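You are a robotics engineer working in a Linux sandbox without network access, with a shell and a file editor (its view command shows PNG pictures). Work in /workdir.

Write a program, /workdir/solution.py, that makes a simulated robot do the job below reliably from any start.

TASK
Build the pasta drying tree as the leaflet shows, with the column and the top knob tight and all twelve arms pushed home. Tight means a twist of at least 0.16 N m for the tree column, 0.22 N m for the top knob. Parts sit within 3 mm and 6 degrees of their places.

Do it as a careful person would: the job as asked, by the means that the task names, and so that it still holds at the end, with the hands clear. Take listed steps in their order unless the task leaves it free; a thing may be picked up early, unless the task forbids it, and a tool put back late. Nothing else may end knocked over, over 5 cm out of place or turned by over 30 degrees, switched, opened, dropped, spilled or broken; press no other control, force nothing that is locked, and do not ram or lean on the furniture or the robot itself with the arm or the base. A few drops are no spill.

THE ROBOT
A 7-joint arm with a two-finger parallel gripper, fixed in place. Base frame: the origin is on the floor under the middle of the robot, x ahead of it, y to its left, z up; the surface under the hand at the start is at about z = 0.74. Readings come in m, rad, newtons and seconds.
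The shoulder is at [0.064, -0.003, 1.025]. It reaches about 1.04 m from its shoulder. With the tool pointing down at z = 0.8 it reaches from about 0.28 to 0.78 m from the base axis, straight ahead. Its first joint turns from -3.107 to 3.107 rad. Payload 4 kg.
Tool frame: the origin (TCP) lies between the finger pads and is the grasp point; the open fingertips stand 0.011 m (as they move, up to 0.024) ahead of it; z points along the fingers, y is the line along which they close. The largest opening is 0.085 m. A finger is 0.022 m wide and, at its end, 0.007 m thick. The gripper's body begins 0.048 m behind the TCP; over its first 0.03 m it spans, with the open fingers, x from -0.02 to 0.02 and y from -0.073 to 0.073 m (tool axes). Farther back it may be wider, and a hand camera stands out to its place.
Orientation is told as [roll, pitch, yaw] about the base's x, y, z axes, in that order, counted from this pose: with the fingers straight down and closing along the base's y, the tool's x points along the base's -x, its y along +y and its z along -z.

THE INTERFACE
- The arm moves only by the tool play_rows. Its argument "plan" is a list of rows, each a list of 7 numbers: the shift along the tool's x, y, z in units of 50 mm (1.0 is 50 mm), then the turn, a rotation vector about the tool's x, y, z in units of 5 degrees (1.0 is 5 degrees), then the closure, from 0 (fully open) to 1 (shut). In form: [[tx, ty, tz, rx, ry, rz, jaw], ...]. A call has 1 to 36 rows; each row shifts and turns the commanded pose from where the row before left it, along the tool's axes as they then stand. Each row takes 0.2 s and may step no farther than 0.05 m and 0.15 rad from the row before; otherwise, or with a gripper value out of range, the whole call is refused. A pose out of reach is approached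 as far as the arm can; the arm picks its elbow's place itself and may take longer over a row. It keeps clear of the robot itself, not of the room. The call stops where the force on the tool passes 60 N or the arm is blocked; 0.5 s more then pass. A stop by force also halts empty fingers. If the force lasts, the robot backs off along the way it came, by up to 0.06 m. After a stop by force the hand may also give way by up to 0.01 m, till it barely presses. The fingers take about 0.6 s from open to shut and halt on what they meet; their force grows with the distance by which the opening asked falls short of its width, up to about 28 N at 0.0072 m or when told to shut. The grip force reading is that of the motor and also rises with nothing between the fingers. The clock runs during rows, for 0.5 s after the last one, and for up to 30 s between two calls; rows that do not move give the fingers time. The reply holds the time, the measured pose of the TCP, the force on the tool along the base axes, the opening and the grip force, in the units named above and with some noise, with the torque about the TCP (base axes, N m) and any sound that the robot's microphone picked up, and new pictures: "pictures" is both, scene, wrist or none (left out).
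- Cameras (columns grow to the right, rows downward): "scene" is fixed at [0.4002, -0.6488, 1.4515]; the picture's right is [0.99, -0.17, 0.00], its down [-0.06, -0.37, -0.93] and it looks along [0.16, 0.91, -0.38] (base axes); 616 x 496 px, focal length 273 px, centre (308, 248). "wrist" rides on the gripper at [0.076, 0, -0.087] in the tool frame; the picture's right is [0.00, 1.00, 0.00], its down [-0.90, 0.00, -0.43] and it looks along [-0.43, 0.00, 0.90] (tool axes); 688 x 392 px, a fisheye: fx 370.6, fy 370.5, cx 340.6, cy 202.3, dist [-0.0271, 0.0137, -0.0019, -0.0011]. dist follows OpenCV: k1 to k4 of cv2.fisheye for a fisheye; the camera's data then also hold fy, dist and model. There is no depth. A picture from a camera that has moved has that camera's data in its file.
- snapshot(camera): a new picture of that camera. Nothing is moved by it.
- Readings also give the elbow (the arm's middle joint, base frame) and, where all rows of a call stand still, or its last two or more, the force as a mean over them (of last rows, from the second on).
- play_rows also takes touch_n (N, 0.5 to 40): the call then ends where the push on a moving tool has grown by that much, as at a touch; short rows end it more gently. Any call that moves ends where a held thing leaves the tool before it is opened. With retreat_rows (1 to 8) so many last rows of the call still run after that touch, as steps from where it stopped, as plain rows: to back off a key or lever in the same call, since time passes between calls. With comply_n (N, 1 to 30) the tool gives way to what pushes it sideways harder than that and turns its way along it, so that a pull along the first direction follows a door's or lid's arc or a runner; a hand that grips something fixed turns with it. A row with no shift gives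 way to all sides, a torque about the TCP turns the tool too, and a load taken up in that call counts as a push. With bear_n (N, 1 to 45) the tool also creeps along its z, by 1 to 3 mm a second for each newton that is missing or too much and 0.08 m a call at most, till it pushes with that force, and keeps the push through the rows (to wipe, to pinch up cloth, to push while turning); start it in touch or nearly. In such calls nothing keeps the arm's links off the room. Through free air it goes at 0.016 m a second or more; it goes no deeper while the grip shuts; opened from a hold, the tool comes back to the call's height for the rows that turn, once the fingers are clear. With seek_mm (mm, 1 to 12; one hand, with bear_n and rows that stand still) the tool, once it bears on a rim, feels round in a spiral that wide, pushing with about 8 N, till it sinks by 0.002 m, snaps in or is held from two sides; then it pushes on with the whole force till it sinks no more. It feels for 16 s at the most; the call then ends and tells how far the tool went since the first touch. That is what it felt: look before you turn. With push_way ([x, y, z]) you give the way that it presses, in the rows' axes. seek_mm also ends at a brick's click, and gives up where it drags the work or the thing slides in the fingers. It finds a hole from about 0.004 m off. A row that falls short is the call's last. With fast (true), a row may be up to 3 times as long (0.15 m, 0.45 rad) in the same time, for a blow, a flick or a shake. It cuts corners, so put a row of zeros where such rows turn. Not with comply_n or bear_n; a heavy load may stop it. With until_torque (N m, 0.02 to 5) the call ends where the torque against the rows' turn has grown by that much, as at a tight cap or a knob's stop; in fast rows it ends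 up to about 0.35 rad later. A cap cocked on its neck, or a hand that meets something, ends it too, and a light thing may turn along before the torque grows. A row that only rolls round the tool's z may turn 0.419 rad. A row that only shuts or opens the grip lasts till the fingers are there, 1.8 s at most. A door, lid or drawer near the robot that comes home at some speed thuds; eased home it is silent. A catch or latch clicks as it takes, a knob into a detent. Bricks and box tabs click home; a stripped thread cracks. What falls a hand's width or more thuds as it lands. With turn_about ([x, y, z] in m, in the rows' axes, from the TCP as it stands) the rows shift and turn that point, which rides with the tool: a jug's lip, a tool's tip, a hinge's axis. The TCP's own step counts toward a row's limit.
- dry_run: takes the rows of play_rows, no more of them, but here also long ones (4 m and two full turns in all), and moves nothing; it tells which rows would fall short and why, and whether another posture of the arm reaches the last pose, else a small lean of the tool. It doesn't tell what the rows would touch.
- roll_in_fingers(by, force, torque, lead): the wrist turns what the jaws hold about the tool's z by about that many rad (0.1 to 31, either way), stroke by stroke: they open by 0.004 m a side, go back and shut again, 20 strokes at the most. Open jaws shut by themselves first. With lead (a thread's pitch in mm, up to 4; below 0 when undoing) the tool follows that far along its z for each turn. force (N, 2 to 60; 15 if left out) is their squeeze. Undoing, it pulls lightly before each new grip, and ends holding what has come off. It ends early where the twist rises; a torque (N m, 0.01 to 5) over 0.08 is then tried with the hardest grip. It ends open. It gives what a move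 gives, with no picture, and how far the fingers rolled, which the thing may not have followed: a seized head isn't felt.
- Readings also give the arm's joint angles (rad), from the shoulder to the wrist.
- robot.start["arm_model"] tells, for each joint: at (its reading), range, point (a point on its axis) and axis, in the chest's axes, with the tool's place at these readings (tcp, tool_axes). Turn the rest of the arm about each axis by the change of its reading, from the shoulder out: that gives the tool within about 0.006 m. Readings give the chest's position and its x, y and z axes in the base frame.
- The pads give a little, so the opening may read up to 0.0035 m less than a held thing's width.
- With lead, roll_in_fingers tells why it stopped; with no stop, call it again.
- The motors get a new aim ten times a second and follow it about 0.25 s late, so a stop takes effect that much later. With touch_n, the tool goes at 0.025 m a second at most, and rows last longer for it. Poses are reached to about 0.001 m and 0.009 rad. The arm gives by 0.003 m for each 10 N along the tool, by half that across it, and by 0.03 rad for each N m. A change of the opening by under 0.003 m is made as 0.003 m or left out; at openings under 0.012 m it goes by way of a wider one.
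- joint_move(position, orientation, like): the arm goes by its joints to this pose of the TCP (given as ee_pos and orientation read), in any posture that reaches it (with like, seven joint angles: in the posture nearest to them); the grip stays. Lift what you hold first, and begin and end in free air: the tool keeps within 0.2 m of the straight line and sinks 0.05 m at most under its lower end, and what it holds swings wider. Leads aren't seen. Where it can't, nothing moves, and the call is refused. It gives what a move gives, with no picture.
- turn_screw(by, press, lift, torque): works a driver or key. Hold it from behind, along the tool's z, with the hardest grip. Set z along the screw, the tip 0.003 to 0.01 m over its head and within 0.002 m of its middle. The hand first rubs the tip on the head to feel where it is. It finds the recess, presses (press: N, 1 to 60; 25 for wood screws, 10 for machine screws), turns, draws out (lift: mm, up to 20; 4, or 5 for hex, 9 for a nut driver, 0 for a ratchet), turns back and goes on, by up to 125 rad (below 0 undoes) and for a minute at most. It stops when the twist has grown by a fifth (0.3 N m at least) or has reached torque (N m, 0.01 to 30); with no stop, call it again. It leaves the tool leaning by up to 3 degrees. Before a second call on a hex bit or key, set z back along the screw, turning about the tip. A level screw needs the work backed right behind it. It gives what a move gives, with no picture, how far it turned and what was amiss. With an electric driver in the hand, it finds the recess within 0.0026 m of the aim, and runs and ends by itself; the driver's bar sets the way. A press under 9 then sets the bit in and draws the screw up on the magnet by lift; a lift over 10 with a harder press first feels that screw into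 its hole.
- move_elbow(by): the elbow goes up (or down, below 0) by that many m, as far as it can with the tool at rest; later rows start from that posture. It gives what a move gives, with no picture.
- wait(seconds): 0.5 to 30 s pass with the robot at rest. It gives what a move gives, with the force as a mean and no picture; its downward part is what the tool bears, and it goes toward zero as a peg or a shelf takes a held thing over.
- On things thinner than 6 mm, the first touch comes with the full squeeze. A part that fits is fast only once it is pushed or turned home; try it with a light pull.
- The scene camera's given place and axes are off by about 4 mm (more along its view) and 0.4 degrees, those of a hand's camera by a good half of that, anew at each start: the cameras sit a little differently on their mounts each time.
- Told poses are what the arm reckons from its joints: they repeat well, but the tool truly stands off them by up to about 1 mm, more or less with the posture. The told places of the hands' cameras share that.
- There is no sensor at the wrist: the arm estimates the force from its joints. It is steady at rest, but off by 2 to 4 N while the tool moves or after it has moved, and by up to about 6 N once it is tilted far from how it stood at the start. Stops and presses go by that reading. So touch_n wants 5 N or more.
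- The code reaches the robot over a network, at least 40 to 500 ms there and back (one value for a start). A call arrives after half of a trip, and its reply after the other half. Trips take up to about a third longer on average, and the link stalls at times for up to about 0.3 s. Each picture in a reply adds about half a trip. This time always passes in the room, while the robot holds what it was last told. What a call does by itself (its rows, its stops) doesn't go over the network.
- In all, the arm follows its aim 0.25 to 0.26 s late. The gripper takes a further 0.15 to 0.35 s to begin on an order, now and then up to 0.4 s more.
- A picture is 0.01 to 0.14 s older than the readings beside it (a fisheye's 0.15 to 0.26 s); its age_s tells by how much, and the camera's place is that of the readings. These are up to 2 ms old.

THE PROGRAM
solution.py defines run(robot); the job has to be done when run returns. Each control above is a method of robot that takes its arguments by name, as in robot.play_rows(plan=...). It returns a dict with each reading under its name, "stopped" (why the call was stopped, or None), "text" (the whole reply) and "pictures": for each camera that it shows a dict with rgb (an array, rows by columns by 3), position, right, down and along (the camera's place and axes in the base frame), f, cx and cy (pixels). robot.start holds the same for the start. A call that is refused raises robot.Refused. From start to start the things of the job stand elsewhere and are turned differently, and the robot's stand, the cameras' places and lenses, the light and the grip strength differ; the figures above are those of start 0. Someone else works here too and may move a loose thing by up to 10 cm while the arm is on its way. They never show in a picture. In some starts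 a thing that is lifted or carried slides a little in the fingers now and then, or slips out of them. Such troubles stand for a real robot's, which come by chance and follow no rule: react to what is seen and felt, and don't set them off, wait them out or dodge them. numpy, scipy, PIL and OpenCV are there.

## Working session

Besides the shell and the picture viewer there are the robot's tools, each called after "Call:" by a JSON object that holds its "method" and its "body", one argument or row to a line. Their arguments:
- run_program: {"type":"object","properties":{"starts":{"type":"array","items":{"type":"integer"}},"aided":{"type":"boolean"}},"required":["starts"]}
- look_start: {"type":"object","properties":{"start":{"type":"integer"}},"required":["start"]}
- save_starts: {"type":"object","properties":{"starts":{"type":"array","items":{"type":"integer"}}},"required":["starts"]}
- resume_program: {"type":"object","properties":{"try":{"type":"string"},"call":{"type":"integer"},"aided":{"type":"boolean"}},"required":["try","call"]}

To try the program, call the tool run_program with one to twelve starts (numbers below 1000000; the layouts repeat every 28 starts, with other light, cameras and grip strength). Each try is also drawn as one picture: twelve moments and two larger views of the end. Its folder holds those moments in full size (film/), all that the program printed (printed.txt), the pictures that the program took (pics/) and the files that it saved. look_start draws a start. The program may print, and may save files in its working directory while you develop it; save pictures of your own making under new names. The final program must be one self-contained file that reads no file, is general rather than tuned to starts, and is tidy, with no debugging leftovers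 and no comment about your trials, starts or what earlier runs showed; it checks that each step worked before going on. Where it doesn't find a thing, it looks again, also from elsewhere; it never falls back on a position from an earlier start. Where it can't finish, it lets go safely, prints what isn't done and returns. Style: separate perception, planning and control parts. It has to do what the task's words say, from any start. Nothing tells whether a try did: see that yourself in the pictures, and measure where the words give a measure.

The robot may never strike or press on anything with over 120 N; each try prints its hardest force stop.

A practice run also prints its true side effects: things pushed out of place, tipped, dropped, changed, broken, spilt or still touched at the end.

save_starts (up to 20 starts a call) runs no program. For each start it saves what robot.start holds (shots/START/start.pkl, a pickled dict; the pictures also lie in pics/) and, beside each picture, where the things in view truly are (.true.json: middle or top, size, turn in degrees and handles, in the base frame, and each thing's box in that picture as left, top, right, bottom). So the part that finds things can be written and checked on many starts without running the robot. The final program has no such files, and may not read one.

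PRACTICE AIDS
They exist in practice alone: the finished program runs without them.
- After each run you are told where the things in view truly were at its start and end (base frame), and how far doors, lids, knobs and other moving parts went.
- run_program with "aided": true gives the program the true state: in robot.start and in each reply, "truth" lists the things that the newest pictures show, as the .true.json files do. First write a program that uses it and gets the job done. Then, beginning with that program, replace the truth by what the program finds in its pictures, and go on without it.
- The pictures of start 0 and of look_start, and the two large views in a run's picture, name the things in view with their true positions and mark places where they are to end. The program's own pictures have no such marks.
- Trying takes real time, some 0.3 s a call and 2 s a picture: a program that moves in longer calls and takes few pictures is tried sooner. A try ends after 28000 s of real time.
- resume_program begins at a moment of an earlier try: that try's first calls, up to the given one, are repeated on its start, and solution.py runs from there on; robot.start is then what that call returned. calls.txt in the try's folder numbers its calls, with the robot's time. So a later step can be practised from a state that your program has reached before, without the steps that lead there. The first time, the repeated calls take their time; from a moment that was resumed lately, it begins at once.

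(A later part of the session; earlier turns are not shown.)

```bash
cd /workdir && cat src/20_views.py src/30_finding.py
```

```text
# ======================================================================================
# Perception: pictures and colours
# ======================================================================================

def tints(rgb):
    """Yellowness and redness as logarithms of channel ratios, and the brightness."""
    logs = np.log(rgb + 4.0)
    return logs[..., 1] - logs[..., 2], logs[..., 0] - logs[..., 1], rgb.mean(-1)


class HandCamera:
    """What holds for all pictures of the hand camera: its mounting error and its colour cast."""

    def __init__(self):
        self.mount = upright(np.zeros(3))
        self.table_tint = None

    def learn_tint(self, pictures):
        """Takes the colour of the table, the bluest large thing in view, as the reference."""
        pixels = np.vstack([cv2.blur(p["rgb"], (3, 3))[::3, ::3].reshape(-1, 3) for p in pictures])
        yellow, red, light = tints(pixels[pixels.max(1) < 250].astype(np.float32))
        warmth = np.where(light > 85, yellow + red, np.nan)
        table = warmth < np.nanpercentile(warmth, 12) + 0.09
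        self.table_tint = float(np.median(yellow[table])), float(np.median(red[table]))


class View:
    """A picture of the hand camera, with the maps of its colours."""

    def __init__(self, camera, picture, opening):
        self.camera, self.picture = camera, picture
        self.told = Pose(np.array(picture["position"], float),
                         np.array([picture[name] for name in ("right", "down", "along")], float).T)
        self.focal = picture["f"]
        self.rgb = cv2.GaussianBlur(picture["rgb"].astype(np.float32), (0, 0), 0.6)
        self.maps = self.classify()
        self.maps["usable"] = self.beside_fingers(opening)

    @property
    def pose(self):
        return self.told @ self.camera.mount

    def classify(self):
        yellow, red, light = tints(self.rgb)
        yellow, red = yellow - self.camera.table_tint[0], red - self.camera.table_tint[1]
        warm, green, shade = yellow + red, (yellow - red) / 2, ramp(light, 75, 45)
        wood = ramp(yellow, 0.2, 0.3) * ramp(red, 0.52, 0.46) * ramp(red, 0.0, 0.08) * ramp(light, 40, 60)
        brown = ramp(red + 0.2 * shade, 0.38, 0.48) * ramp(yellow + 0.1 * shade, 0.18, 0.28) * ramp(light, 190, 160)
        return {
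            "table": ramp(warm, 0.17, 0.11) * ramp(green, 0.055, 0.035) * ramp(light, 50, 70),
            "white": ramp(warm, 0.10, 0.16) * ramp(yellow, 0.30, 0.22) * ramp(light, 120, 160),
            "wood": wood,
            "lit wood": wood * light,
            "brown": brown,
            "timber": np.maximum(wood, brown),
            "green": ramp(red, -0.05, -0.13) * ramp(yellow, 0.08, 0.16),
            "light": light,
            "look": np.dstack([yellow, red, 0.35 * np.log(light + 20)]),
        }

    def beside_fingers(self, opening):
        """1 for the pixels that the fingers and their links do not hide."""
        mask = np.ones(self.rgb.shape[:2], np.float32)
        tip, inner = fingertip_reach(opening), opening / 2
        axes = about(1, -0.445) @ about(2, np.pi / 2)
        camera = Pose(CAMERA_PLACE, axes) @ self.camera.mount
        pad = (0.012, (-0.0015, 0.009), (0.001, -0.04))
        back = (0.012, (0.0, 0.015), (-0.017, -0.04))
        joint = (0.02, (0.001, 0.017), (-0.037, -0.06))
        link = (0.02, (0.001, 0.033), (-0.047, -0.06))
        knuckle = (0.02, (0.001, 0.05), (-0.057, -0.066))
        for side, (depth, across, along) in itertools.product((-1, 1), (pad, back, joint, link, knuckle)):
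            corners = np.array(list(itertools.product((-depth, 0, depth), across, along))) + (0, inner, tip)
            pixels = self.pixels(camera.local(corners * (1, side, 1)))
            cv2.fillConvexPoly(mask, cv2.convexHull(np.round(pixels).astype(np.int32)), 0.0)
        mask[[0, -1]] = mask[:, [0, -1]] = 0
        return mask

    def without(self, shapes):
        """This view with the pixels that the shapes take up marked as unusable."""
        other, mask = copy.copy(self), self.maps["usable"].copy()
        for points in itertools.chain(*(shape.hulls() for shape in shapes)):
            cv2.fillConvexPoly(mask, cv2.convexHull(np.round(self.project(points)).astype(np.int32)), 0.0)
        other.maps = {**self.maps, "usable": mask}
        return other

    def pixels(self, local):
        """Where points in the camera's axes show in the fisheye picture."""
        p = self.picture
        off = np.maximum(np.hypot(local[..., 0], local[..., 1]), 1e-9)
        angle = np.minimum(np.arctan2(off, local[..., 2]), 1.4)
        scale = angle * np.polyval([*p["dist"][::-1], 1.0], angle ** 2) / off
        return np.stack([p["cx"] + p["f"] * scale * local[..., 0], p["cy"] + p["fy"] * scale * local[..., 1]], -1)

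    def project(self, pts):
        return self.pixels(self.pose.local(pts)).astype(np.float32)

    def read(self, name, pixels):
        """A map's values at a two-dimensional array of pixels; 0 outside the picture."""
        return cv2.remap(self.maps[name], pixels, None, cv2.INTER_LINEAR)

    def shows(self, pts):
        return self.read("usable", self.project(np.reshape(pts, (1, -1, 3))))[0] > 0.99


# ======================================================================================
# Perception: fitting the outlines of parts
# ======================================================================================

def silhouette(kind, eye):
    """Points on the outline of a part seen from eye, and the outward directions; in its frame."""
    profile = np.array([(kind.profile[0][0], 0), *kind.profile, (kind.profile[-1][0], 0)])
    steps = np.diff(profile, axis=0)
    faces = unit(np.c_[steps[:, 0], -steps[:, 1]])
    round_ = heading(np.linspace(0, 2 * np.pi, max(28, int(kind.radius / 0.0007)), endpoint=False))
    points, outward = [], []
    for (height, radius), before, after in zip(profile[1:-1], faces, faces[1:]):
        rim = radius * round_ + height * UP
        one, two = (face[0] * round_ + face[1] * UP for face in (before, after))
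        across = unit(np.cross(np.cross(UP, round_), eye - rim))
        on_edge = dot(one, eye - rim) * dot(two, eye - rim) < 0
        points.append(rim[on_edge])
        outward.append((across * np.sign(dot(across, one + two))[:, None])[on_edge])
    for start, step, (out, up) in zip(profile[1:-2], steps[1:-1], faces[1:-1]):
        count = int(np.hypot(*step) / max(0.002, kind.length / 70))
        height, radius = (start + np.outer((np.arange(count) + 0.5) / max(count, 1), step)).T
        cosine = (radius - up / out * (eye[2] - height)) / max(np.hypot(eye[0], eye[1]), 1e-6)
        real = np.abs(cosine) < 1
        for side in (-1, 1):
            radial = heading(bearing(eye) + side * np.arccos(cosine[real]))
            points.append(radius[real, None] * radial + height[real, None] * UP)
            outward.append(out * radial + up * UP)
    points, outward = np.vstack(points), np.vstack(outward)
    free = ~ray_meets(kind, eye, points + 0.0007 * outward)
    return points[free], outward[free]


def ray_meets(kind, eye, through):
    """Whether the rays from eye through these points meet the part; in its frame."""
    heights, radii = np.array(kind.profile).T
    ray = through - eye
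    nearest = -(ray[:, :2] @ eye[:2]) / np.maximum(dot(ray[:, :2], ray[:, :2]), 1e-12)
    rise = np.where(np.abs(ray[:, 2:]) < 1e-9, 1e-9, ray[:, 2:])
    probes = eye + np.c_[nearest, (heights - eye[2]) / rise][..., None] * ray[:, None]
    within = np.abs(probes[..., 2] - (heights[0] + heights[-1]) / 2) <= np.ptp(heights) / 2 + 1e-6
    return np.any(within & (np.hypot(probes[..., 0], probes[..., 1]) < np.interp(probes[..., 2], heights, radii)), 1)


@dataclass
class Edges:
    """Outline points of a part in one view, and how many pixels further out an edge was found."""
    view: View
    points: np.ndarray
    outward: np.ndarray
    offset: np.ndarray
    strength: np.ndarray

    @property
    def pixel_size(self):
        return np.linalg.norm(self.points - self.view.pose.p, axis=1) / self.view.focal


def find_edges(part, view, window):
    """Looks for the part's edge within window of where its outline should be; None if out of view."""
    eye = view.pose.p
    points, outward = silhouette(part.kind, part.pose.local(eye))
    points, outward = part.pose.world(points), outward @ part.pose.R.T
    shown = view.shows(points) if len(points) else []
    if np.sum(shown) < 8:
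        return None
    points, outward = points[shown], outward[shown]
    size = np.linalg.norm(points - eye, axis=1) / view.focal
    reach = max(2.5, window / np.median(size))
    steps = np.arange(-np.ceil(reach) - 3, np.ceil(reach) + 3.1, 0.5)
    pixels = view.project(points[:, None] + steps[:, None] * (size[:, None] * outward)[:, None])
    look, own, usable = (view.read(name, pixels) for name in ("look", part.kind.colour, "usable"))
    change = np.linalg.norm(look[:, 7:-3] - look[:, 3:-7], axis=-1)
    inside = np.maximum(own[:, :-10], own[:, 2:-8])
    response = change * inside * (1 - 0.5 * own[:, 10:]) * (usable[:, :-10] * usable[:, 10:] > 0.99)
    steps = steps[5:-5]
    best = np.clip(np.argmax(response * np.exp(-0.6 * (steps / reach) ** 2), 1), 1, len(steps) - 2)
    rows, near = np.arange(len(points))[:, None], np.clip(best[:, None] + np.arange(-3, 4), 0, len(steps) - 1)
    peak = change[rows, near]
    peak = np.maximum(peak - 0.6 * peak.max(1, keepdims=True), 1e-9)
    offset = dot(peak, steps[near]) / peak.sum(1)
    return Edges(view, points, outward, offset, ramp(response[rows[:, 0], best], 0.015, 0.06))


def support(part, views):
    """The share of the outline that lies on edges; for an arm, of each of its stretches as well."""
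    found = [edges for view in views if (edges := find_edges(part, view, 0)) is not None]
    if not found:
        return 0.0
    hits = np.concatenate([e.strength * ramp(np.abs(e.offset) - 0.0004 / e.pixel_size, 1.6, 0.9) for e in found])
    if part.kind is not ARM:
        return float(hits.mean())
    stretch = np.digitize(part.pose.local(np.vstack([e.points for e in found]))[:, 2], (0.001, 0.03, 0.13, 0.159))
    worst = min(hits[stretch == i].mean() for i in np.unique(stretch))
    return float(min(hits.mean(), 0.25 + worst))


def freedom(shifts=(), turns=()):
    """The ways in which a fit may move a thing: columns of (shift, turn), each one deviation long."""
    return np.array([[*s, 0, 0, 0] for s in shifts] + [[0, 0, 0, *t] for t in turns], float).reshape(-1, 6).T


def sliding(deviation):
    return freedom(deviation * np.eye(3)[:2])


def floating(part, shift, tilt):
    return freedom(np.diag(np.broadcast_to(shift, 3)), np.broadcast_to(tilt, 2)[:, None] * part.pose.R.T[:2])


class OutlineFit:
    """Moves parts, and on request the camera's mount, until their outlines lie on edges."""

    MOUNT_FREEDOM = freedom(np.diag((0.002, 0.002, 0.006)), 0.004 * np.eye(3))
    EDGE_NOISE, INDEPENDENT_POINTS = 0.5, 12

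    def __init__(self, parts, freedoms, views, calibrate=False):
        self.parts, self.views, self.camera = parts, views, views[0].camera
        self.freedoms = list(freedoms) + [self.MOUNT_FREEDOM if calibrate else freedom()]
        ends = np.cumsum([0] + [f.shape[1] for f in self.freedoms])
        self.slots = [slice(a, b) for a, b in zip(ends, ends[1:])]
        self.moved = np.zeros(ends[-1] + len(parts))
        self.swell = ends[-1]

    def run(self, window):
        for scale in (1, 0.7, 0.4, 0.2, 0, 0):
            found = [(i, edges) for i, part in enumerate(self.parts) for view in self.views
                     if (edges := find_edges(part, view, scale * window)) is not None]
            if not found:
                break
            self.apply(self.solve(found, scale * window))
        for part in self.parts:
            part.support = support(part, self.views)

    def solve(self, found, window):
        """The robust least-squares step, in deviations, towards the edges."""
        rows, offsets, weights, spreads = [], [], [], []
        for i, edges in found:
            eye, count = edges.view.pose, len(edges.points)
            slope = edges.outward / edges.pixel_size[:, None]
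            row = np.zeros((count, len(self.moved)))
            row[:, self.slots[i]] = np.c_[slope, np.cross(edges.points - self.parts[i].middle, slope)] @ self.freedoms[i]
            row[:, self.slots[-1]] = -np.c_[slope @ eye.R, np.cross(edges.points - eye.p, slope) @ eye.R] @ self.freedoms[-1]
            row[:, self.swell + i] = self.EDGE_NOISE
            rows.append(row)
            offsets.append(edges.offset - self.EDGE_NOISE * self.moved[self.swell + i])
            weights.append(edges.strength * min(1, self.INDEPENDENT_POINTS / count) / self.EDGE_NOISE ** 2)
            spreads.append(np.maximum(0.8, 0.4 * window / edges.pixel_size))
        rows, offsets, weights, spreads = map(np.concatenate, (rows, offsets, weights, spreads))
        step = np.zeros(len(self.moved))
        for slack in (3, 2, 1, 1, 1):
            weighted = rows.T * (weights / (1 + ((offsets - rows @ step) / (slack * spreads)) ** 2) ** 2)
            step = np.linalg.solve(weighted @ rows + np.eye(len(step)), weighted @ offsets - self.moved)
        return step

    def apply(self, step):
        self.moved += step
        twists = [f @ step[slot] for f, slot in zip(self.freedoms, self.slots)]
        for part, twist in zip(self.parts, twists):
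            part.pose = part.pose.turned(part.middle, twist[3:]).shifted(twist[:3])
        self.camera.mount = self.camera.mount @ Pose(twists[-1][:3], turn_matrix(twists[-1][3:]))


def fitted(part, ways, views, window):
    """A copy of the part, fitted to the views."""
    part = replace(part)
    OutlineFit([part], [ways], views).run(window)
    return part


def hole_yaw(hub, views):
    """The turn about the hub's axis that brings its x onto a side hole, and the holes' contrast."""
    angles = np.radians(np.arange(360.0))
    around = np.linspace(0, 2 * np.pi, 16, endpoint=False)
    total, weight = np.zeros(360), np.zeros(360)
    for view in views:
        rings = []
        for radius in (0.75 * HOLE_RADIUS, 1.4 * HOLE_RADIUS):
            side = HUB.radius * heading(angles[:, None] + radius * np.cos(around) / HUB.radius)
            pixels = view.project(hub.pose.world(side + (HUB.length / 2 + radius * np.sin(around))[:, None] * UP))
            rings.append((np.log(view.read("light", pixels) + 6).mean(1), view.read("usable", pixels).min(1)))
        facing = dot(heading(angles), unit(hub.pose.local(view.pose.p) - HUB.radius * heading(angles)))
        seen = ramp(facing, 0.15, 0.6) * (rings[0][1] * rings[1][1] > 0.99)
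        total += seen * (rings[1][0] - rings[0][0])
        weight += seen
    contrast = total.reshape(4, 90).sum(0) / (weight.reshape(4, 90).sum(0) + 0.2)
    peak = np.maximum(contrast - 0.6 * contrast.max(), 0)
    return float(np.angle(peak @ np.exp(4j * angles[:90])) / 4), float(contrast.max())


# ======================================================================================
# Perception: finding things on the table
# ======================================================================================

class TopView:
    """The colour maps of several views, laid on level grids over an upright box."""

    def __init__(self, views, area, cell):
        self.views, self.area, self.cell = views, area, cell
        xs, ys = (np.arange(-half, half, cell) for half in area.half[:2])
        self.places = area.pose.world(np.stack([*np.meshgrid(xs, ys), np.zeros((len(ys), len(xs)))], -1))
        self.lookups = {}

    def lookup(self, z):
        """For each view: its pixel for each cell, whether it shows it, and from how far aside."""
        if z not in self.lookups:
            pts = np.dstack([self.places[..., :2], np.full(self.places.shape[:2], z)])
            self.lookups[z] = []
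            for view in self.views:
                pixels, eye = view.project(pts), view.pose.p
                shown = view.read("usable", pixels) > 0.99
                self.lookups[z].append((pixels, shown, (level_distance(pts, eye) / (eye[2] - z)).astype(np.float32)))
        return self.lookups[z]

    def layer(self, name, z, spread=0.3):
        """A map at height z; a small spread prefers the views that look straight down."""
        total, weight = 0.0, 1e-9
        for view, (pixels, shown, aside) in zip(self.views, self.lookup(z)):
            share = shown * (aside < 1.8) / (1 + (aside / spread) ** 4)
            total, weight = total + share * view.read(name, pixels), weight + share
        return (total / weight).astype(np.float32)

    def cells(self, length):
        return max(1, int(round(length / self.cell)))

    def ring_mean(self, layer, inner, outer):
        steps = np.arange(-self.cells(outer), self.cells(outer) + 1) * self.cell
        radius = np.hypot(*np.meshgrid(steps, steps))
        kernel = ((radius >= inner) & (radius <= outer)).astype(np.float32)
        return cv2.filter2D(layer, -1, kernel / kernel.sum())

    def box_mean(self, layer, length, width, along=0.0, across=0.0):
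        """Means over boxes whose length runs along the rows, so far off each cell."""
        mean = cv2.blur(layer, (self.cells(length) | 1, self.cells(width) | 1))
        return np.roll(mean, (-round(across / self.cell), -round(along / self.cell)), (0, 1))

    def best_turn(self, layer, measure, turns):
        """For each cell the best score of measure over the turns, and the bearing of that turn."""
        size = layer.shape[::-1]
        best, best_turn = np.full(layer.shape, -9, np.float32), np.zeros(layer.shape)
        for turn in turns:
            canvas = np.abs(about(2, turn)[:2, :2]) @ size + self.cells(0.06)
            warp = cv2.getRotationMatrix2D((size[0] / 2, size[1] / 2), np.degrees(turn), 1)
            warp[:, 2] += (canvas - size) / 2
            score = measure(cv2.warpAffine(layer, warp, tuple(canvas.astype(int))))
            score = cv2.warpAffine(score, warp, size, flags=cv2.INTER_LINEAR | cv2.WARP_INVERSE_MAP)
            best_turn[score > best] = turn
            best = np.maximum(best, score)
        return best, best_turn + bearing(self.area.pose.R[:, 0])

    def peaks(self, score, least, apart):
        """Cells of the local maxima, best first."""
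        top = (score >= least) & (score == ndimage.maximum_filter(score, self.cells(2 * apart) | 1))
        chosen = []
        for cell in sorted(zip(*np.nonzero(top)), key=lambda c: -score[c]):
            if all(level_distance(self.places[cell], self.places[other]) > apart for other in chosen):
                chosen.append(cell)
        return chosen


def table_points(views, shoulder):
    """The places round the robot at which the views show bare table."""
    top = TopView(views, Box(upright(at_height(shoulder, TABLE_Z)), np.array([1.2, 1.2, 0])), 0.006)
    bare = ndimage.binary_opening(top.layer("table", TABLE_Z) > 0.5, iterations=2)
    return top.places[bare]


def find_table(views, shoulder):
    """The table top as a flat box whose x points away from the robot."""
    pts = table_points(views, shoulder) - at_height(shoulder, TABLE_Z)
    if len(pts) < 3000:
        raise Trouble("the table was not found")
    bins = np.arange(-1.5, 1.5, 0.006)

    def counts(angle):
        return ndimage.gaussian_filter1d(np.histogram(pts @ heading(angle), bins)[0].astype(float), 1)

    angles = bearing(pts.mean(0)) + np.radians(np.arange(-45, 45, 0.5))
    yaw = max(angles, key=lambda angle: np.diff(counts(angle)).max())
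    spans = [bins[:-1][c > 0.25 * c.max()][[0, -1]] + (0, 0.006) for c in (counts(yaw), counts(yaw + np.pi / 2))]
    frame = upright(at_height(shoulder, TABLE_Z), yaw)
    return Box(upright(frame.world([*np.mean(spans, 1), 0]), yaw), np.array([*np.ptp(spans, axis=1) / 2, 0]))


def find_leaflet(views, table):
    """The leaning board as a thin box whose x points away from its printed face, or None."""
    top = TopView(views, table, 0.004)

    def bottom_edge(white):
        behind = top.box_mean(white, 0.02, LEAFLET_WIDTH - 0.02, along=0.012)
        before = top.box_mean(white, 0.012, LEAFLET_WIDTH - 0.02, along=-0.008)
        beside = sum(top.box_mean(white, 0.012, 0.03, 0.008, side * (LEAFLET_WIDTH / 2 + 0.02)) for side in (-1, 1))
        return behind - before - 0.1 * beside

    score, yaw = top.best_turn(top.layer("white", TABLE_Z + 0.003), bottom_edge, np.radians(np.arange(-60, 61, 1.5)))
    for cell in top.peaks(score, 0.4, 0.2):
        foot = Pose(top.places[cell], about(2, yaw[cell]) @ about(1, LEAFLET_LEAN))
        return Box(foot.advanced(LEAFLET_HEIGHT / 2), np.array([0.004, LEAFLET_WIDTH / 2 + 0.01, LEAFLET_HEIGHT / 2 + 0.005]))
    return None


def find_racks(views, table):
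    """The footprints of the racks as flat boxes whose x runs along the rails."""
    top = TopView(views, table, 0.003)

    def filled(wood):
        sides = sum(top.box_mean(wood, RACK_LENGTH, 0.015, across=s * (RACK_WIDTH / 2 + 0.008)) for s in (-1, 1))
        ends = sum(top.box_mean(wood, 0.015, RACK_WIDTH, along=s * (RACK_LENGTH / 2 + 0.008)) for s in (-1, 1))
        return top.box_mean(wood, RACK_LENGTH, RACK_WIDTH) - 0.08 * (sides + ends)

    score, yaw = top.best_turn(top.layer("wood", TABLE_Z + 0.012), filled, np.radians(np.arange(0, 180, 1.5)))
    return [Box(upright(top.places[cell], yaw[cell]), np.array([RACK_LENGTH / 2, RACK_WIDTH / 2, 0]))
            for cell in top.peaks(score, 0.65, 0.14)]


class Finder:
    """Finds the parts that stand or lie on the table in some views."""

    def __init__(self, views, scene):
        self.views, self.scene = [view.without(scene.screens()) for view in views], scene
        self.top = TopView(self.views, Box(scene.table.pose, scene.table.half + 0.04), 0.002)
        self.on_table = scene.table.covers(self.top.places)
        self.off_racks = np.ones_like(self.on_table)
        for rack in scene.racks:
            self.off_racks &= ~rack.covers(self.top.places, 0.005)

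    def near_views(self, point):
        """The few views that show the point from nearest by."""
        showing = [view for view in self.views if view.shows(point)[0]]
        return sorted(showing, key=lambda view: np.linalg.norm(view.pose.p - point))[:3]

    def confirmed(self, guesses, ways, least):
        """The guesses that fit edges, best first, without those that lie over or under a better one."""
        parts = [fitted(guess, ways(guess), views, 0.006) for guess in guesses
                 if (views := self.near_views(guess.middle))]
        kept = []
        for part in sorted(parts, key=lambda p: -p.support):
            core = part.pose.world(np.outer(np.linspace(0.2, 0.8, 5) * part.kind.length, UP))
            gaps = [np.median(k.distance(np.c_[core[:, :2], np.full(5, k.middle[2])])) for k in kept]
            if part.support >= least and min(gaps, default=1) > 0.003:
                kept.append(part)
        return kept

    def standing(self, kind, least=0.6):
        top = self.top
        if kind is COLUMN:
            wood = np.mean([top.layer("wood", TABLE_Z + z, 1.5) for z in (0.01, 0.06, 0.11)], 0)
            score = top.ring_mean(wood, 0, 0.012) * self.off_racks - 0.3 * top.ring_mean(wood, 0.035, 0.05)
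        else:
            layer = top.layer(kind.colour, TABLE_Z + 0.7 * kind.profile[-1][0])
            score = top.ring_mean(layer, 0.006, 0.9 * kind.radius) - top.ring_mean(layer, kind.radius + 0.005, kind.radius + 0.011)
        cells = top.peaks(score * self.on_table, 0.45, kind.radius)[:8]
        guesses = [Part(kind, upright(at_height(top.places[cell], TABLE_Z))) for cell in cells]
        return self.confirmed(guesses, lambda _: sliding(0.006), least)

    def arms(self):
        top, guesses = self.top, []

        def bar(lit):
            centre = top.box_mean(lit, 0.006, 0.006)
            flanks = np.maximum(np.roll(lit, top.cells(0.008), 0), np.roll(lit, -top.cells(0.008), 0))
            ridge = ramp((centre - top.box_mean(flanks, 0.006, 0.002)) / (centre + 30), 0.0, 0.14).astype(np.float32)
            beyond = sum(top.box_mean(ridge, 0.01, 0.002, along=s * (ARM.length / 2 + 0.008)) for s in (-1, 1))
            return top.box_mean(ridge, ARM.length - 0.004, 0.002) - 0.08 * beyond

        for height, where in ((ARM.radius, self.on_table), (RACK_HEIGHT, ~self.off_racks)):
            score, yaw = top.best_turn(top.layer("lit wood", TABLE_Z + height), bar, np.radians(np.arange(0, 180, 3)))
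            for cell in top.peaks(score * where, 0.45, 0.009)[:40]:
                guesses += self.resting(top.places[cell], yaw[cell])
        arms = self.confirmed([arm for arm in guesses if not self.is_rail(arm)],
                              lambda arm: floating(arm, (0.006, 0.006, 0.003), 0.04), 0.4)
        return [arm for arm in arms if not self.is_rail(arm) and arm.middle[2] > TABLE_Z]

    def resting(self, middle, yaw):
        """Guesses of how an arm seen at this place rests: on the table, on a rack, or across its edge."""
        ends = middle + np.outer((-1, 1), ARM.length / 2 * heading(yaw))
        spots = np.linspace(*ends, 9)
        raised = np.any([rack.covers(spots, 0.008) for rack in self.scene.racks] + [self.scene.on_base(spots)], 0)
        low, plate, high = ARM.radius, ARM.radius + RACK_FLOOR, RACK_HEIGHT
        heights = [(low, low)]
        if raised[:4].any() and raised[5:].any():
            heights = [(high, high), (plate, plate), (plate, high + 0.006), (high + 0.006, plate)]
        elif raised.any():
            heights += [(low, h)[::1 if raised[5:].any() else -1] for h in (plate, high + 0.004, high + 0.016)]
        pairs = [ends * (1, 1, 0) + np.outer(TABLE_Z + np.array(pair), UP) for pair in heights]
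        return [Part(ARM, Pose(one, axes_along(other - one))) for one, other in pairs]

    def is_rail(self, arm):
        for rack in self.scene.racks:
            ends = rack.pose.local([arm.pose.p, arm.reversed().p])
            if np.all(np.abs(np.abs(ends[:, 1]) - RAIL_OFFSET) < 0.01) and ends[0, 1] * ends[1, 1] > 0 \
                    and abs(ends[:, 0].mean()) < RACK_LENGTH / 2 + 0.02:
                return True
        return False


@dataclass
class Scene:
    """All that is known about the room: the fixed things, the tree so far and the loose parts."""
    shoulder: np.ndarray
    table: Box
    leaflet: Box
    racks: list
    base: Part = None
    mounted: list = field(default_factory=list)
    loose: list = field(default_factory=list)

    def of_kind(self, kind):
        return [part for part in self.loose if part.kind is kind]

    def built(self, *kinds):
        return [part for part in self.mounted if part.kind in kinds]

    def on_base(self, pts):
        return level_distance(pts, self.base.pose.p) < BASE.radius if self.base else np.zeros(len(pts), bool)

    def on_axis(self, z):
        return at_height(self.base.pose.p, z)

    def move_tree(self, shift, turn=0.0):
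        centre = self.base.pose.p
        for part in [self.base] + self.mounted:
            part.pose = part.pose.turned(centre, turn * UP).shifted(at_height(shift, 0))

    def screens(self):
        """The tall things, which hide the table behind them."""
        return self.mounted + ([self.leaflet] if self.leaflet else [])

    def grounds(self):
        """What parts lie on; fingers may come very near to it."""
        floors = [Box(rack.pose, rack.half + RACK_FLOOR * UP) for rack in self.racks]
        return [Wall(TABLE_Z * UP, UP)] + floors

    def fixtures(self):
        """The robot's body, the leaflet, and the walls that may stand past the table's ends and far edge."""
        pose, half = self.table.pose, self.table.half
        walls = [Wall(pose.world(half * way), -pose.R @ way) for way in np.array([(1, 0, 0), (0, 1, 0), (0, -1, 0)])]
        robot = Box(upright(at_height(self.shoulder, TABLE_Z)), np.array([0.05, 0.05, 0.34]))
        return walls + [robot] + ([self.leaflet] if self.leaflet else [])

    def uprights(self, *without):
        """All obstacles but the grounds and the parts named."""
        rails = [Box(rack.pose @ upright((0, side * RAIL_OFFSET, 0)), np.array([RACK_LENGTH / 2, 0.007, RACK_HEIGHT]))
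                 for rack in self.racks for side in (-1, 1)]
        parts = [part for part in [self.base] + self.mounted + self.loose if part and part not in without]
        return self.fixtures() + rails + parts

    def obstacles(self, *without):
        return self.grounds() + self.uprights(*without)
```

```bash
cd /workdir && cat src/40_planning.py src/50_grasps.py
```

```text
# ======================================================================================
# Planning: kinematics, clearances, paths
# ======================================================================================

def finger_spheres(opening):
    """Rows of (x, y, z, radius) in the tool frame that fill the two finger pads."""
    tip, inner = fingertip_reach(opening), opening / 2
    one = [(x, inner + 0.0035, tip - s, 0.0035)
           for s in (0.0035, 0.010, 0.017, 0.024, 0.031) for x in (-0.0078, 0.0, 0.0078)]
    one += [(x, inner + 0.008, tip - s, 0.005) for s in (0.020, 0.030) for x in (-0.005, 0.005)]
    return np.array(one + [(x, -y, z, r) for x, y, z, r in one])


def body_spheres(opening):
    """The same for the finger links, the gripper's body, the cameras and the wrist."""
    tip, inner = fingertip_reach(opening), opening / 2
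    one = [(x, inner + 0.008, tip - 0.045, 0.009) for x in (-0.011, 0.011)]
    one += [(x, inner + 0.023, tip - 0.051, 0.009) for x in (-0.006, 0.006)]
    one += [(0, 0.027, -0.066, 0.02), (0, 0.044 + inner / 4, -0.066, 0.02), (0.06, 0.025, -0.14, 0.025)]
    middle = [(0, 0, -0.068, 0.02), (-0.044, 0, -0.088, 0.016), (-0.044, 0, -0.106, 0.016),
              (0.080, 0, -0.094, 0.024), (0.05, 0, -0.11, 0.014), (0, 0, -0.31, 0.055)]
    middle += [(0, 0, -z, 0.04) for z in (0.115, 0.145, 0.18, 0.22, 0.26)]
    return np.array(one + [(x, -y, z, r) for x, y, z, r in one] + middle)


def hand_spheres(opening):
    return np.vstack([finger_spheres(opening), body_spheres(opening)])


def carried(poses, spheres):
    return poses.p[..., None, :] + spheres[:, :3] @ np.swapaxes(poses.R, -1, -2)


def clearance(pts, radii, obstacles):
    """For each set of spheres the smallest gap to the obstacles; gaps over 5 cm are not told apart."""
    gap = np.full(len(pts), 0.05)
    centres = pts.mean(1)
    spans = (np.linalg.norm(pts - centres[:, None], axis=-1) + radii).max(1)
    for shape in obstacles:
        near = shape.distance(centres) - spans < gap
        if near.any():
            gap[near] = np.minimum(gap[near], (shape.distance(pts[near]) - radii).min(-1))
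    return gap


class Kinematics:
    """The arm with its elbow up: a posture is joints 1, 2, 4, 5, 6 and 7."""

    LOW = np.array([-2.9, -0.6, 0.16, -2.4, 0.35, -2.95])
    HIGH = np.array([2.9, 1.7, 2.47, 2.4, 2.0, 2.95])
    LINK_RADIUS = 0.055

    def __init__(self, start):
        model = start["arm_model"]
        point = np.array(model["point"])
        chest, axes = np.array(start["chest position"]), np.array(start["chest axes"])
        self.shoulder = chest + np.array([point[0, 0], point[0, 1], point[1, 2]]) @ axes
        self.upper = np.linalg.norm(point[3] - point[1])
        self.fore = np.linalg.norm(point[5] - point[3])
        self.hand = np.linalg.norm(np.array(model["tcp"]) - point[5])

    def inverse(self, poses):
        d = poses.p - self.hand * poses.R[..., 2] - self.shoulder
        out = np.hypot(d[..., 0], d[..., 1])
        bend = (out ** 2 + d[..., 2] ** 2 - self.upper ** 2 - self.fore ** 2) / (2 * self.upper * self.fore)
        q1, q4 = bearing(d), np.arccos(np.clip(bend, -1, 1))
        q2 = np.arctan2(out, d[..., 2]) - np.arctan2(self.fore * np.sin(q4), self.upper + self.fore * np.cos(q4))
        m = np.swapaxes(about(2, q1) @ about(1, q2 + q4), -1, -2) @ poses.R @ about(2, np.pi)
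        q5 = -np.arctan2(m[..., 1, 2], m[..., 0, 2])
        q6 = np.arccos(np.clip(m[..., 2, 2], -1, 1))
        q7 = -np.arctan2(m[..., 2, 1], -m[..., 2, 0])
        return np.stack([q1, q2, q4, q5, q6, q7], -1)

    def forward(self, q):
        """Elbow, wrist and tool pose."""
        upper = about(2, q[..., 0]) @ about(1, q[..., 1])
        fore = upper @ about(1, q[..., 2])
        R = fore @ about(2, -q[..., 3]) @ about(1, q[..., 4]) @ about(2, np.pi - q[..., 5])
        elbow = self.shoulder + self.upper * upper[..., 2]
        wrist = elbow + self.fore * fore[..., 2]
        return elbow, wrist, Pose(wrist + self.hand * R[..., 2], R)

    def margin(self, q):
        """How far the posture is from the nearest end of a joint's working range."""
        return np.minimum(q - self.LOW, self.HIGH - q).min(-1)

    def link_clearance(self, q, obstacles):
        elbow, wrist, _ = self.forward(q)
        pts = [elbow + t * (wrist - elbow) for t in (0, 0.17, 0.33, 0.5, 0.67, 0.83)]
        pts += [elbow + t * (self.shoulder - elbow) for t in (0.15, 0.3, 0.45)]
        return clearance(np.stack(pts, -2), self.LINK_RADIUS, obstacles)

    def gaps(self, q, spheres, obstacles):
        """The least room between the arm with these spheres on its tool, the obstacles and itself."""
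        elbow, _, poses = self.forward(q)
        pts, upper = carried(poses, spheres), (elbow - self.shoulder)[:, None]
        along = np.clip(dot(pts - self.shoulder, upper) / self.upper ** 2, 0, 1)
        own = np.linalg.norm(pts - self.shoulder - along[..., None] * upper, axis=-1) - spheres[:, 3] - self.LINK_RADIUS
        return np.min([own.min(1), clearance(pts, spheres[:, 3], obstacles), self.link_clearance(q, obstacles)], 0)

    def bearing_of(self, point):
        return bearing(np.asarray(point) - self.shoulder)

    def range_of(self, point):
        return level_distance(point, self.shoulder)


class PathPlanner:
    """Finds paths that are straight in joint space between a few raised or drawn-in postures."""

    MARGIN = 0.02

    def __init__(self, kinematics):
        self.kin = kinematics

    def plan(self, q_from, q_to, spheres, obstacles):
        """A dense stack of tool poses from one posture to the other, or None."""
        ends = self.kin.gaps(np.array([q_from, q_to]), spheres, obstacles)
        for corners in sorted(self.routes(q_from, q_to), key=self.duration):
            q = self.sample(corners, 0.04)
            poses = self.kin.forward(q)[2]
            need = np.full(len(q), self.MARGIN)
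            for end, index in zip(ends, (0, -1)):
                travel = np.linalg.norm(poses.p - poses.p[index], axis=1)
                need = np.minimum(need, end - 0.001 + 0.2 * travel)
            if np.all(self.kin.gaps(q, spheres, obstacles) >= need):
                return [self.kin.forward(self.sample(corners[i:i + 2], 0.01))[2]
                        for i in range(len(corners) - 1)]
        return None

    def routes(self, q_from, q_to):
        yield np.array([q_from, q_to])
        for fractions in ((0.5,), (0.0,), (1.0,), (0.25, 0.75), (0.0, 1.0)):
            line = np.array([q_from + t * (q_to - q_from) for t in fractions])
            for rise, inward, upright in itertools.product(
                    (0.03, 0.08, 0.15, 0.23, 0.32, 0.42), (0.0, 0.08, 0.17, 0.28, -0.08), (False, True)):
                via = self.displaced(line, rise, inward, upright)
                if via is not None:
                    yield np.vstack([q_from, via, q_to])

    def displaced(self, q, rise, inward, upright):
        """The postures with the tool higher, nearer to the robot and perhaps upright."""
        poses = self.kin.forward(q)[2]
        R = poses.R
        if upright:
            R = turn_matrix(unit(np.cross(R[..., 2], -UP)) * np.arccos(np.clip(-R[:, 2:, 2], -1, 1))) @ R
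        via = self.kin.inverse(Pose(poses.p + rise * UP - inward * heading(q[:, 0]), R))
        via[:, 5] = np.clip(q[:, 5] + wrap(via[:, 5] - q[:, 5]), self.kin.LOW[5], self.kin.HIGH[5])
        return via if np.all(self.kin.margin(via) >= 0) else None

    @staticmethod
    def duration(corners):
        steps = np.abs(np.diff(corners, axis=0)) * [1.6, 1.6, 1.2, 1.0, 1.0, 1.0]
        return float(np.linalg.norm(steps, axis=1).sum()) + 0.15 * len(steps)

    @staticmethod
    def sample(corners, step):
        parts = [np.linspace(a, b, int(np.abs(b - a).max() / step) + 2) for a, b in zip(corners, corners[1:])]
        return np.vstack(parts)


# ======================================================================================
# Planning: grasps
# ======================================================================================

def grasp(kind, lean, out, level, camera_high=False):
    """The tool's pose in a part's frame, with the wrist leaning from the part's z towards its x.

    The middle of the fingertips stands at x = out and z = level.
    """
    axes = tool_axes(0.0, lean) @ about(2, np.pi * camera_high)
    return holding(fingertip_reach(kind.grip_width) * UP, (out, 0, level), axes)


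@functools.cache
def grasp_choices(kind):
    """A stack of grasps for this kind of part, and how much each is disliked."""
    choices = []
    if kind is ARM:
        for tilt, level, bite, high in itertools.product(
                np.arange(-0.6, 0.61, 0.15), (0.08, 0.095, 0.11, 0.125, 0.145), (0.002, 0.004, 0.009), (True, False)):
            out = PAD_WIDTH / 2 * abs(np.sin(tilt)) - bite
            cost = 0.5 * abs(tilt) + 4 * abs(level - 0.1) + 0.3 * (not high) + 0.3 * (bite < 0.003) + 0.05 * (bite < 0.005)
            choices.append((grasp(kind, np.pi / 2 + tilt, out, level, high), cost))
    elif kind is COLUMN:
        for lean, level in itertools.product((0.7, 0.85, 1.05, 1.3), (0.055, 0.07)):
            choices.append((grasp(kind, lean, -0.009, level), 0.3 * abs(lean - 0.85) + 3 * abs(level - 0.07)))
    elif kind is KNOB:
        for lean, high in itertools.product((0.0, 0.25, 0.5, 0.8), (False, True)):
            level = KNOB_CENTRE - 0.012 * np.cos(lean) + 0.003 * np.sin(lean)
            choices.append((grasp(kind, lean, -0.008 * np.sin(lean), level, high), lean + 0.05 * high))
    else:
        for lean, depth, high in itertools.product((0.0, 0.35, 0.65, 0.8, 0.95), (0.009, 0.004), (False, True)):
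            level = 0.004 + PAD_WIDTH / 2 * np.sin(lean)
            cost = 0.5 * abs(lean - 0.8) + 0.1 * (depth < 0.005) + 0.3 * high
            choices.append((grasp(kind, lean, -depth * np.sin(lean), level, high), cost))
    grasps, body = stack([pose for pose, _ in choices]), body_spheres(kind.grip_width)
    free = clearance(carried(grasps, body), body[:, 3], [Part(kind, upright(np.zeros(3)))]) > 0.002
    return grasps[free], np.array([cost for _, cost in choices])[free]


def open_width(kind):
    """The opening with which the fingers come up to a part."""
    return kind.grip_width + (0.014 if kind is ARM else 0.022)


def turned_frames(pose, rolls):
    """The pose turned about its z: all round if it stands, else by the rolls from x up."""
    if abs(pose.axis[2]) > 0.7:
        return pose @ spin(np.radians(np.arange(0, 360, 15)))
    return Pose(pose.p, axes_along(pose.axis)) @ spin(np.pi + np.array(rolls))


@dataclass
class Target:
    """A place for a part: its pose there, and the straight way in as the shift back out."""
    pose: Pose
    way_out: np.ndarray
    keyed: bool = False     # only quarter turns about its z are alike


@dataclass
class Pick:
    part: Part
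    frame: Pose             # the part's pose, turned or reversed so that the grasp applies
    grasp: Pose
    score: float

    @property
    def tool(self):
        return self.frame @ self.grasp

    def following(self, part):
        """The same pick for a better estimate of the part."""
        return replace(self, part=part, frame=part.pose @ self.part.pose.inverse() @ self.frame)


@dataclass
class Held:
    """A part in the hand, with the tool's pose in its frame."""
    kind: Kind
    grasp: Pose

    def part(self, tool):
        return Part(self.kind, tool @ self.grasp.inverse())

    def spheres(self):
        return self.part(upright(np.zeros(3))).spheres()


class GraspPlanner:
    """Rates tool poses: an ease of 1 is comfortable, one of 0 or less is not possible."""

    BACK_OFF, LIFT, RETREAT = 0.08, 0.06, 0.05
    PICK_ROLLS = (0, -0.1, 0.1, -0.2, 0.2, -0.4, 0.4)
    PLACE_ROLLS = (0, -0.25, 0.25, -0.5, 0.5, -0.8, 0.8)

    def __init__(self, kinematics, scene):
        self.kin, self.scene = kinematics, scene

    def ease(self, stations, without=()):
        """The least ease over the stations, which are pairs of a stack of poses and an opening."""
        shape = stations[0][0].p.shape[:-1]
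        flat = [Pose(poses.p.reshape(-1, 3), np.broadcast_to(poses.R, shape + (3, 3)).reshape(-1, 3, 3))
                for poses, _ in stations]
        postures = [self.kin.inverse(poses) for poses in flat]
        ease = np.minimum(1, np.min([self.kin.margin(q) for q in postures], 0) / 0.25)
        ease[np.ptp([q[:, 5] for q in postures], axis=0) > np.pi] = -1
        grounds, uprights = self.scene.grounds(), self.scene.uprights(*without)
        for poses, q, (_, opening) in zip(flat, postures, stations):
            alive = np.flatnonzero(ease > 0)
            if len(alive):
                fingers = finger_spheres(opening)
                pts = carried(poses[alive], fingers)
                ease[alive] = np.min([
                    ease[alive],
                    (clearance(pts, fingers[:, 3], grounds) - 0.0008) / 0.001,
                    (clearance(pts, fingers[:, 3], uprights) - 0.001) / 0.005,
                    (self.kin.gaps(q[alive], body_spheres(opening), grounds + uprights) - 0.003) / 0.012], 0)
        return ease.reshape(shape)

    def pick_ease(self, part, poses):
        wide, shut = open_width(part.kind), part.kind.grip_width
        return self.ease([(poses, shut), (poses, wide), (poses.advanced(-0.03), wide),
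                          (poses.advanced(-self.BACK_OFF), wide), (poses.shifted(self.LIFT * UP), shut)], [part])

    def place_ease(self, kind, target, poses):
        wide, shut = open_width(kind), kind.grip_width
        ease = self.ease([(poses, wide), (poses.shifted(target.way_out), shut),
                          (poses.shifted(target.way_out / 2), shut), (poses.advanced(-self.RETREAT), wide)])
        spheres = Part(kind, target.pose.shifted(target.way_out)).spheres()
        room = clearance(spheres[None, :, :3], spheres[:, 3], self.scene.fixtures())[0]
        return np.minimum(ease, (room - 0.003) / 0.02)

    def placing_table(self, kind, targets):
        """For each grasp the ease of the best target; a keyed part may turn out to have any yaw."""
        grasps, best = grasp_choices(kind)[0], []
        for target in targets:
            ease = self.place_ease(kind, target, turned_frames(target.pose, self.PLACE_ROLLS)[None] @ grasps[:, None])
            best.append(ease.reshape(len(ease), 4, -1).max(1).min(1) if target.keyed else ease.max(1))
        return np.max(best, 0)

    def best_pick(self, part, placing, posture):
        """The best pick of the part, given the ease of placing it with each grasp; or None."""
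        grasps, costs = grasp_choices(part.kind)
        useful = np.flatnonzero(placing > 0)
        ends = [part.pose] + ([part.reversed()] if part.kind.reversible and not part.standing else [])
        best = None
        for end in ends if len(useful) else ():
            frames = turned_frames(end, self.PICK_ROLLS)
            poses = frames[None] @ grasps[useful][:, None]
            ease, later, roll = self.pick_ease(part, poses), placing[useful, None], self.kin.inverse(poses)[..., 5]
            score = np.minimum(ease, later) + 0.3 * (ease + later) - costs[useful, None] - 0.01 * np.abs(roll - posture[5])
            score -= 0.0 if part.standing else 0.5 * np.abs(self.PICK_ROLLS)
            score[ease <= 0] = -np.inf
            g, f = np.unravel_index(np.argmax(score), score.shape)
            if ease[g, f] > 0 and (best is None or score[g, f] > best.score):
                best = Pick(part, frames[f], grasps[useful[g]], float(score[g, f]))
        return best

    def next_pick(self, kind, placing, posture):
        """The pick to do next: an easy one of a part that was seen well; the tree's surroundings first."""
        def merit(pick):
            from_tree = level_distance(pick.part.middle, self.scene.base.middle)
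            return min(pick.score, 1.2) + 2 * min(pick.part.support, 0.6) - 3 * min(from_tree, 0.36)

        picks = [self.best_pick(part, placing, posture) for part in self.scene.of_kind(kind) if not self.covered(part)]
        return max(filter(None, picks), key=merit, default=None)

    def covered(self, part):
        """Whether another loose part lies across this one."""
        spheres = part.spheres()
        others = [other for other in self.scene.loose if other is not part and other.middle[2] > part.middle[2]]
        return clearance(spheres[None, :, :3] + 0.012 * UP, spheres[:, 3], others)[0] < -0.003

    def placings(self, held, targets, posture):
        """Pairs of a target and the pose in which the held part can be brought there, best first."""
        options = []
        for target in targets:
            quarters = target.pose @ spin(np.arange(4) * np.pi / 2)
            frames = quarters if target.keyed else turned_frames(target.pose, self.PLACE_ROLLS)
            poses = frames @ held.grasp
            ease = self.place_ease(held.kind, target, poses)
            score = ease - 0.02 * np.abs(self.kin.inverse(poses)[:, 5] - posture[5]) - 0.6 * (1 + poses.axis[:, 2])
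            options += [(score[i], target, frames[i]) for i in np.flatnonzero(ease > 0)]
        return [option[1:] for option in sorted(options, key=lambda option: -option[0])]

    def free_places(self, kind, near):
        """Targets on the bare table for putting a part aside, the nearest to a point first."""
        table, half = self.scene.table, ARM.length / 2 if kind is ARM else kind.radius
        grid = np.meshgrid(*(np.arange(0.06 - h, h - 0.05, 0.03) for h in table.half[:2]), [0.012])
        spots = table.pose.world(np.stack(grid, -1).reshape(-1, 3))
        spots = spots[np.abs(self.kin.range_of(spots) - 0.5) < 0.2]
        turns = np.arange(8) * np.pi / 4 if kind is ARM else [0.0]
        obstacles, options = self.scene.uprights() + self.scene.racks + [Wall(table.pose.world(-table.half * (1, 0, 0)), table.pose.R[:, 0])], []
        for turn in turns:
            way = heading(turn) * (kind is ARM)
            room = clearance(spots[:, None] + np.outer(np.linspace(-half, half, 7), way), kind.radius, obstacles)
            for spot, gap in zip(spots[room > 0.02], room[room > 0.02]):
                pose = Pose(at_height(spot - half * way, TABLE_Z + ARM.radius), axes_along(way)) if kind is ARM \
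                    else upright(at_height(spot, TABLE_Z))
                options.append((level_distance(spot, near) - 8 * gap, Target(pose, self.LIFT * UP)))
        return [target for _, target in sorted(options, key=lambda option: option[0])[:60:3]]

    def best_viewpoints(self, poses, costs, opening, load=None):
        """Those of the poses that have room, best first."""
        q = self.kin.inverse(poses)
        spheres = hand_spheres(opening) if load is None else np.vstack([hand_spheres(opening), load])
        ease = np.minimum(self.kin.margin(q) / 0.15, (self.kin.gaps(q, spheres, self.scene.obstacles()) - 0.012) / 0.02)
        return [poses[i] for i in np.argsort(costs - np.minimum(ease, 1)) if ease[i] > 0]

    def first_hub_yaw(self):
        """The yaw of the bottom hub at which the hardest of the twelve arms is easiest to fit."""
        def ease(yaw):
            tables = [self.placing_table(ARM, [target]) for level in range(3)
                      for target in hole_targets(hub_seat(self.scene, level, yaw + level * HUB_STAGGER))]
            return min(np.maximum(table, 0).mean() for table in tables)

        return max(self.kin.bearing_of(self.scene.base.middle) + np.radians(np.arange(0, 90, 15)), key=ease)


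def stack_height(level):
    return TABLE_Z + BASE_HEIGHT + SHOULDER_HEIGHT + level * (HUB.length + SPACER.length)


def hub_seat(scene, level, yaw):
    return upright(scene.on_axis(stack_height(level)), yaw)


def hole_target(hub_pose, quarter):
    """The place of an arm in one of the holes of a hub."""
    way = heading(bearing(hub_pose.R[:, 0]) + quarter * np.pi / 2)
    return Target(Pose(hub_pose.advanced(HUB.length / 2).p + HOLE_BOTTOM * way, axes_along(way)), 0.03 * way)


def hole_targets(hub_pose):
    return [hole_target(hub_pose, quarter) for quarter in range(4)]


def aimed_at(point, side, lean, distance, down=0.35, across=0.0):
    """The tool pose that has the point so far from the hand camera, at these angles off the tool's z."""
    ray = about(1, -down) @ about(0, -across) @ UP
    return holding(CAMERA_PLACE + distance * ray, point, tool_axes(side, lean))


def search_offsets(first, second, step, rings):
    """Shifts in the plane of two directions, from the middle outwards."""
    cells = itertools.product(range(-rings, rings + 1), repeat=2)
    cells = sorted(cells, key=lambda cell: (np.hypot(cell[0], 1.1 * cell[1]), cell))
    return [step * (a * first + b * second) for a, b in cells if np.hypot(a, b) <= rings + 0.3]
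```

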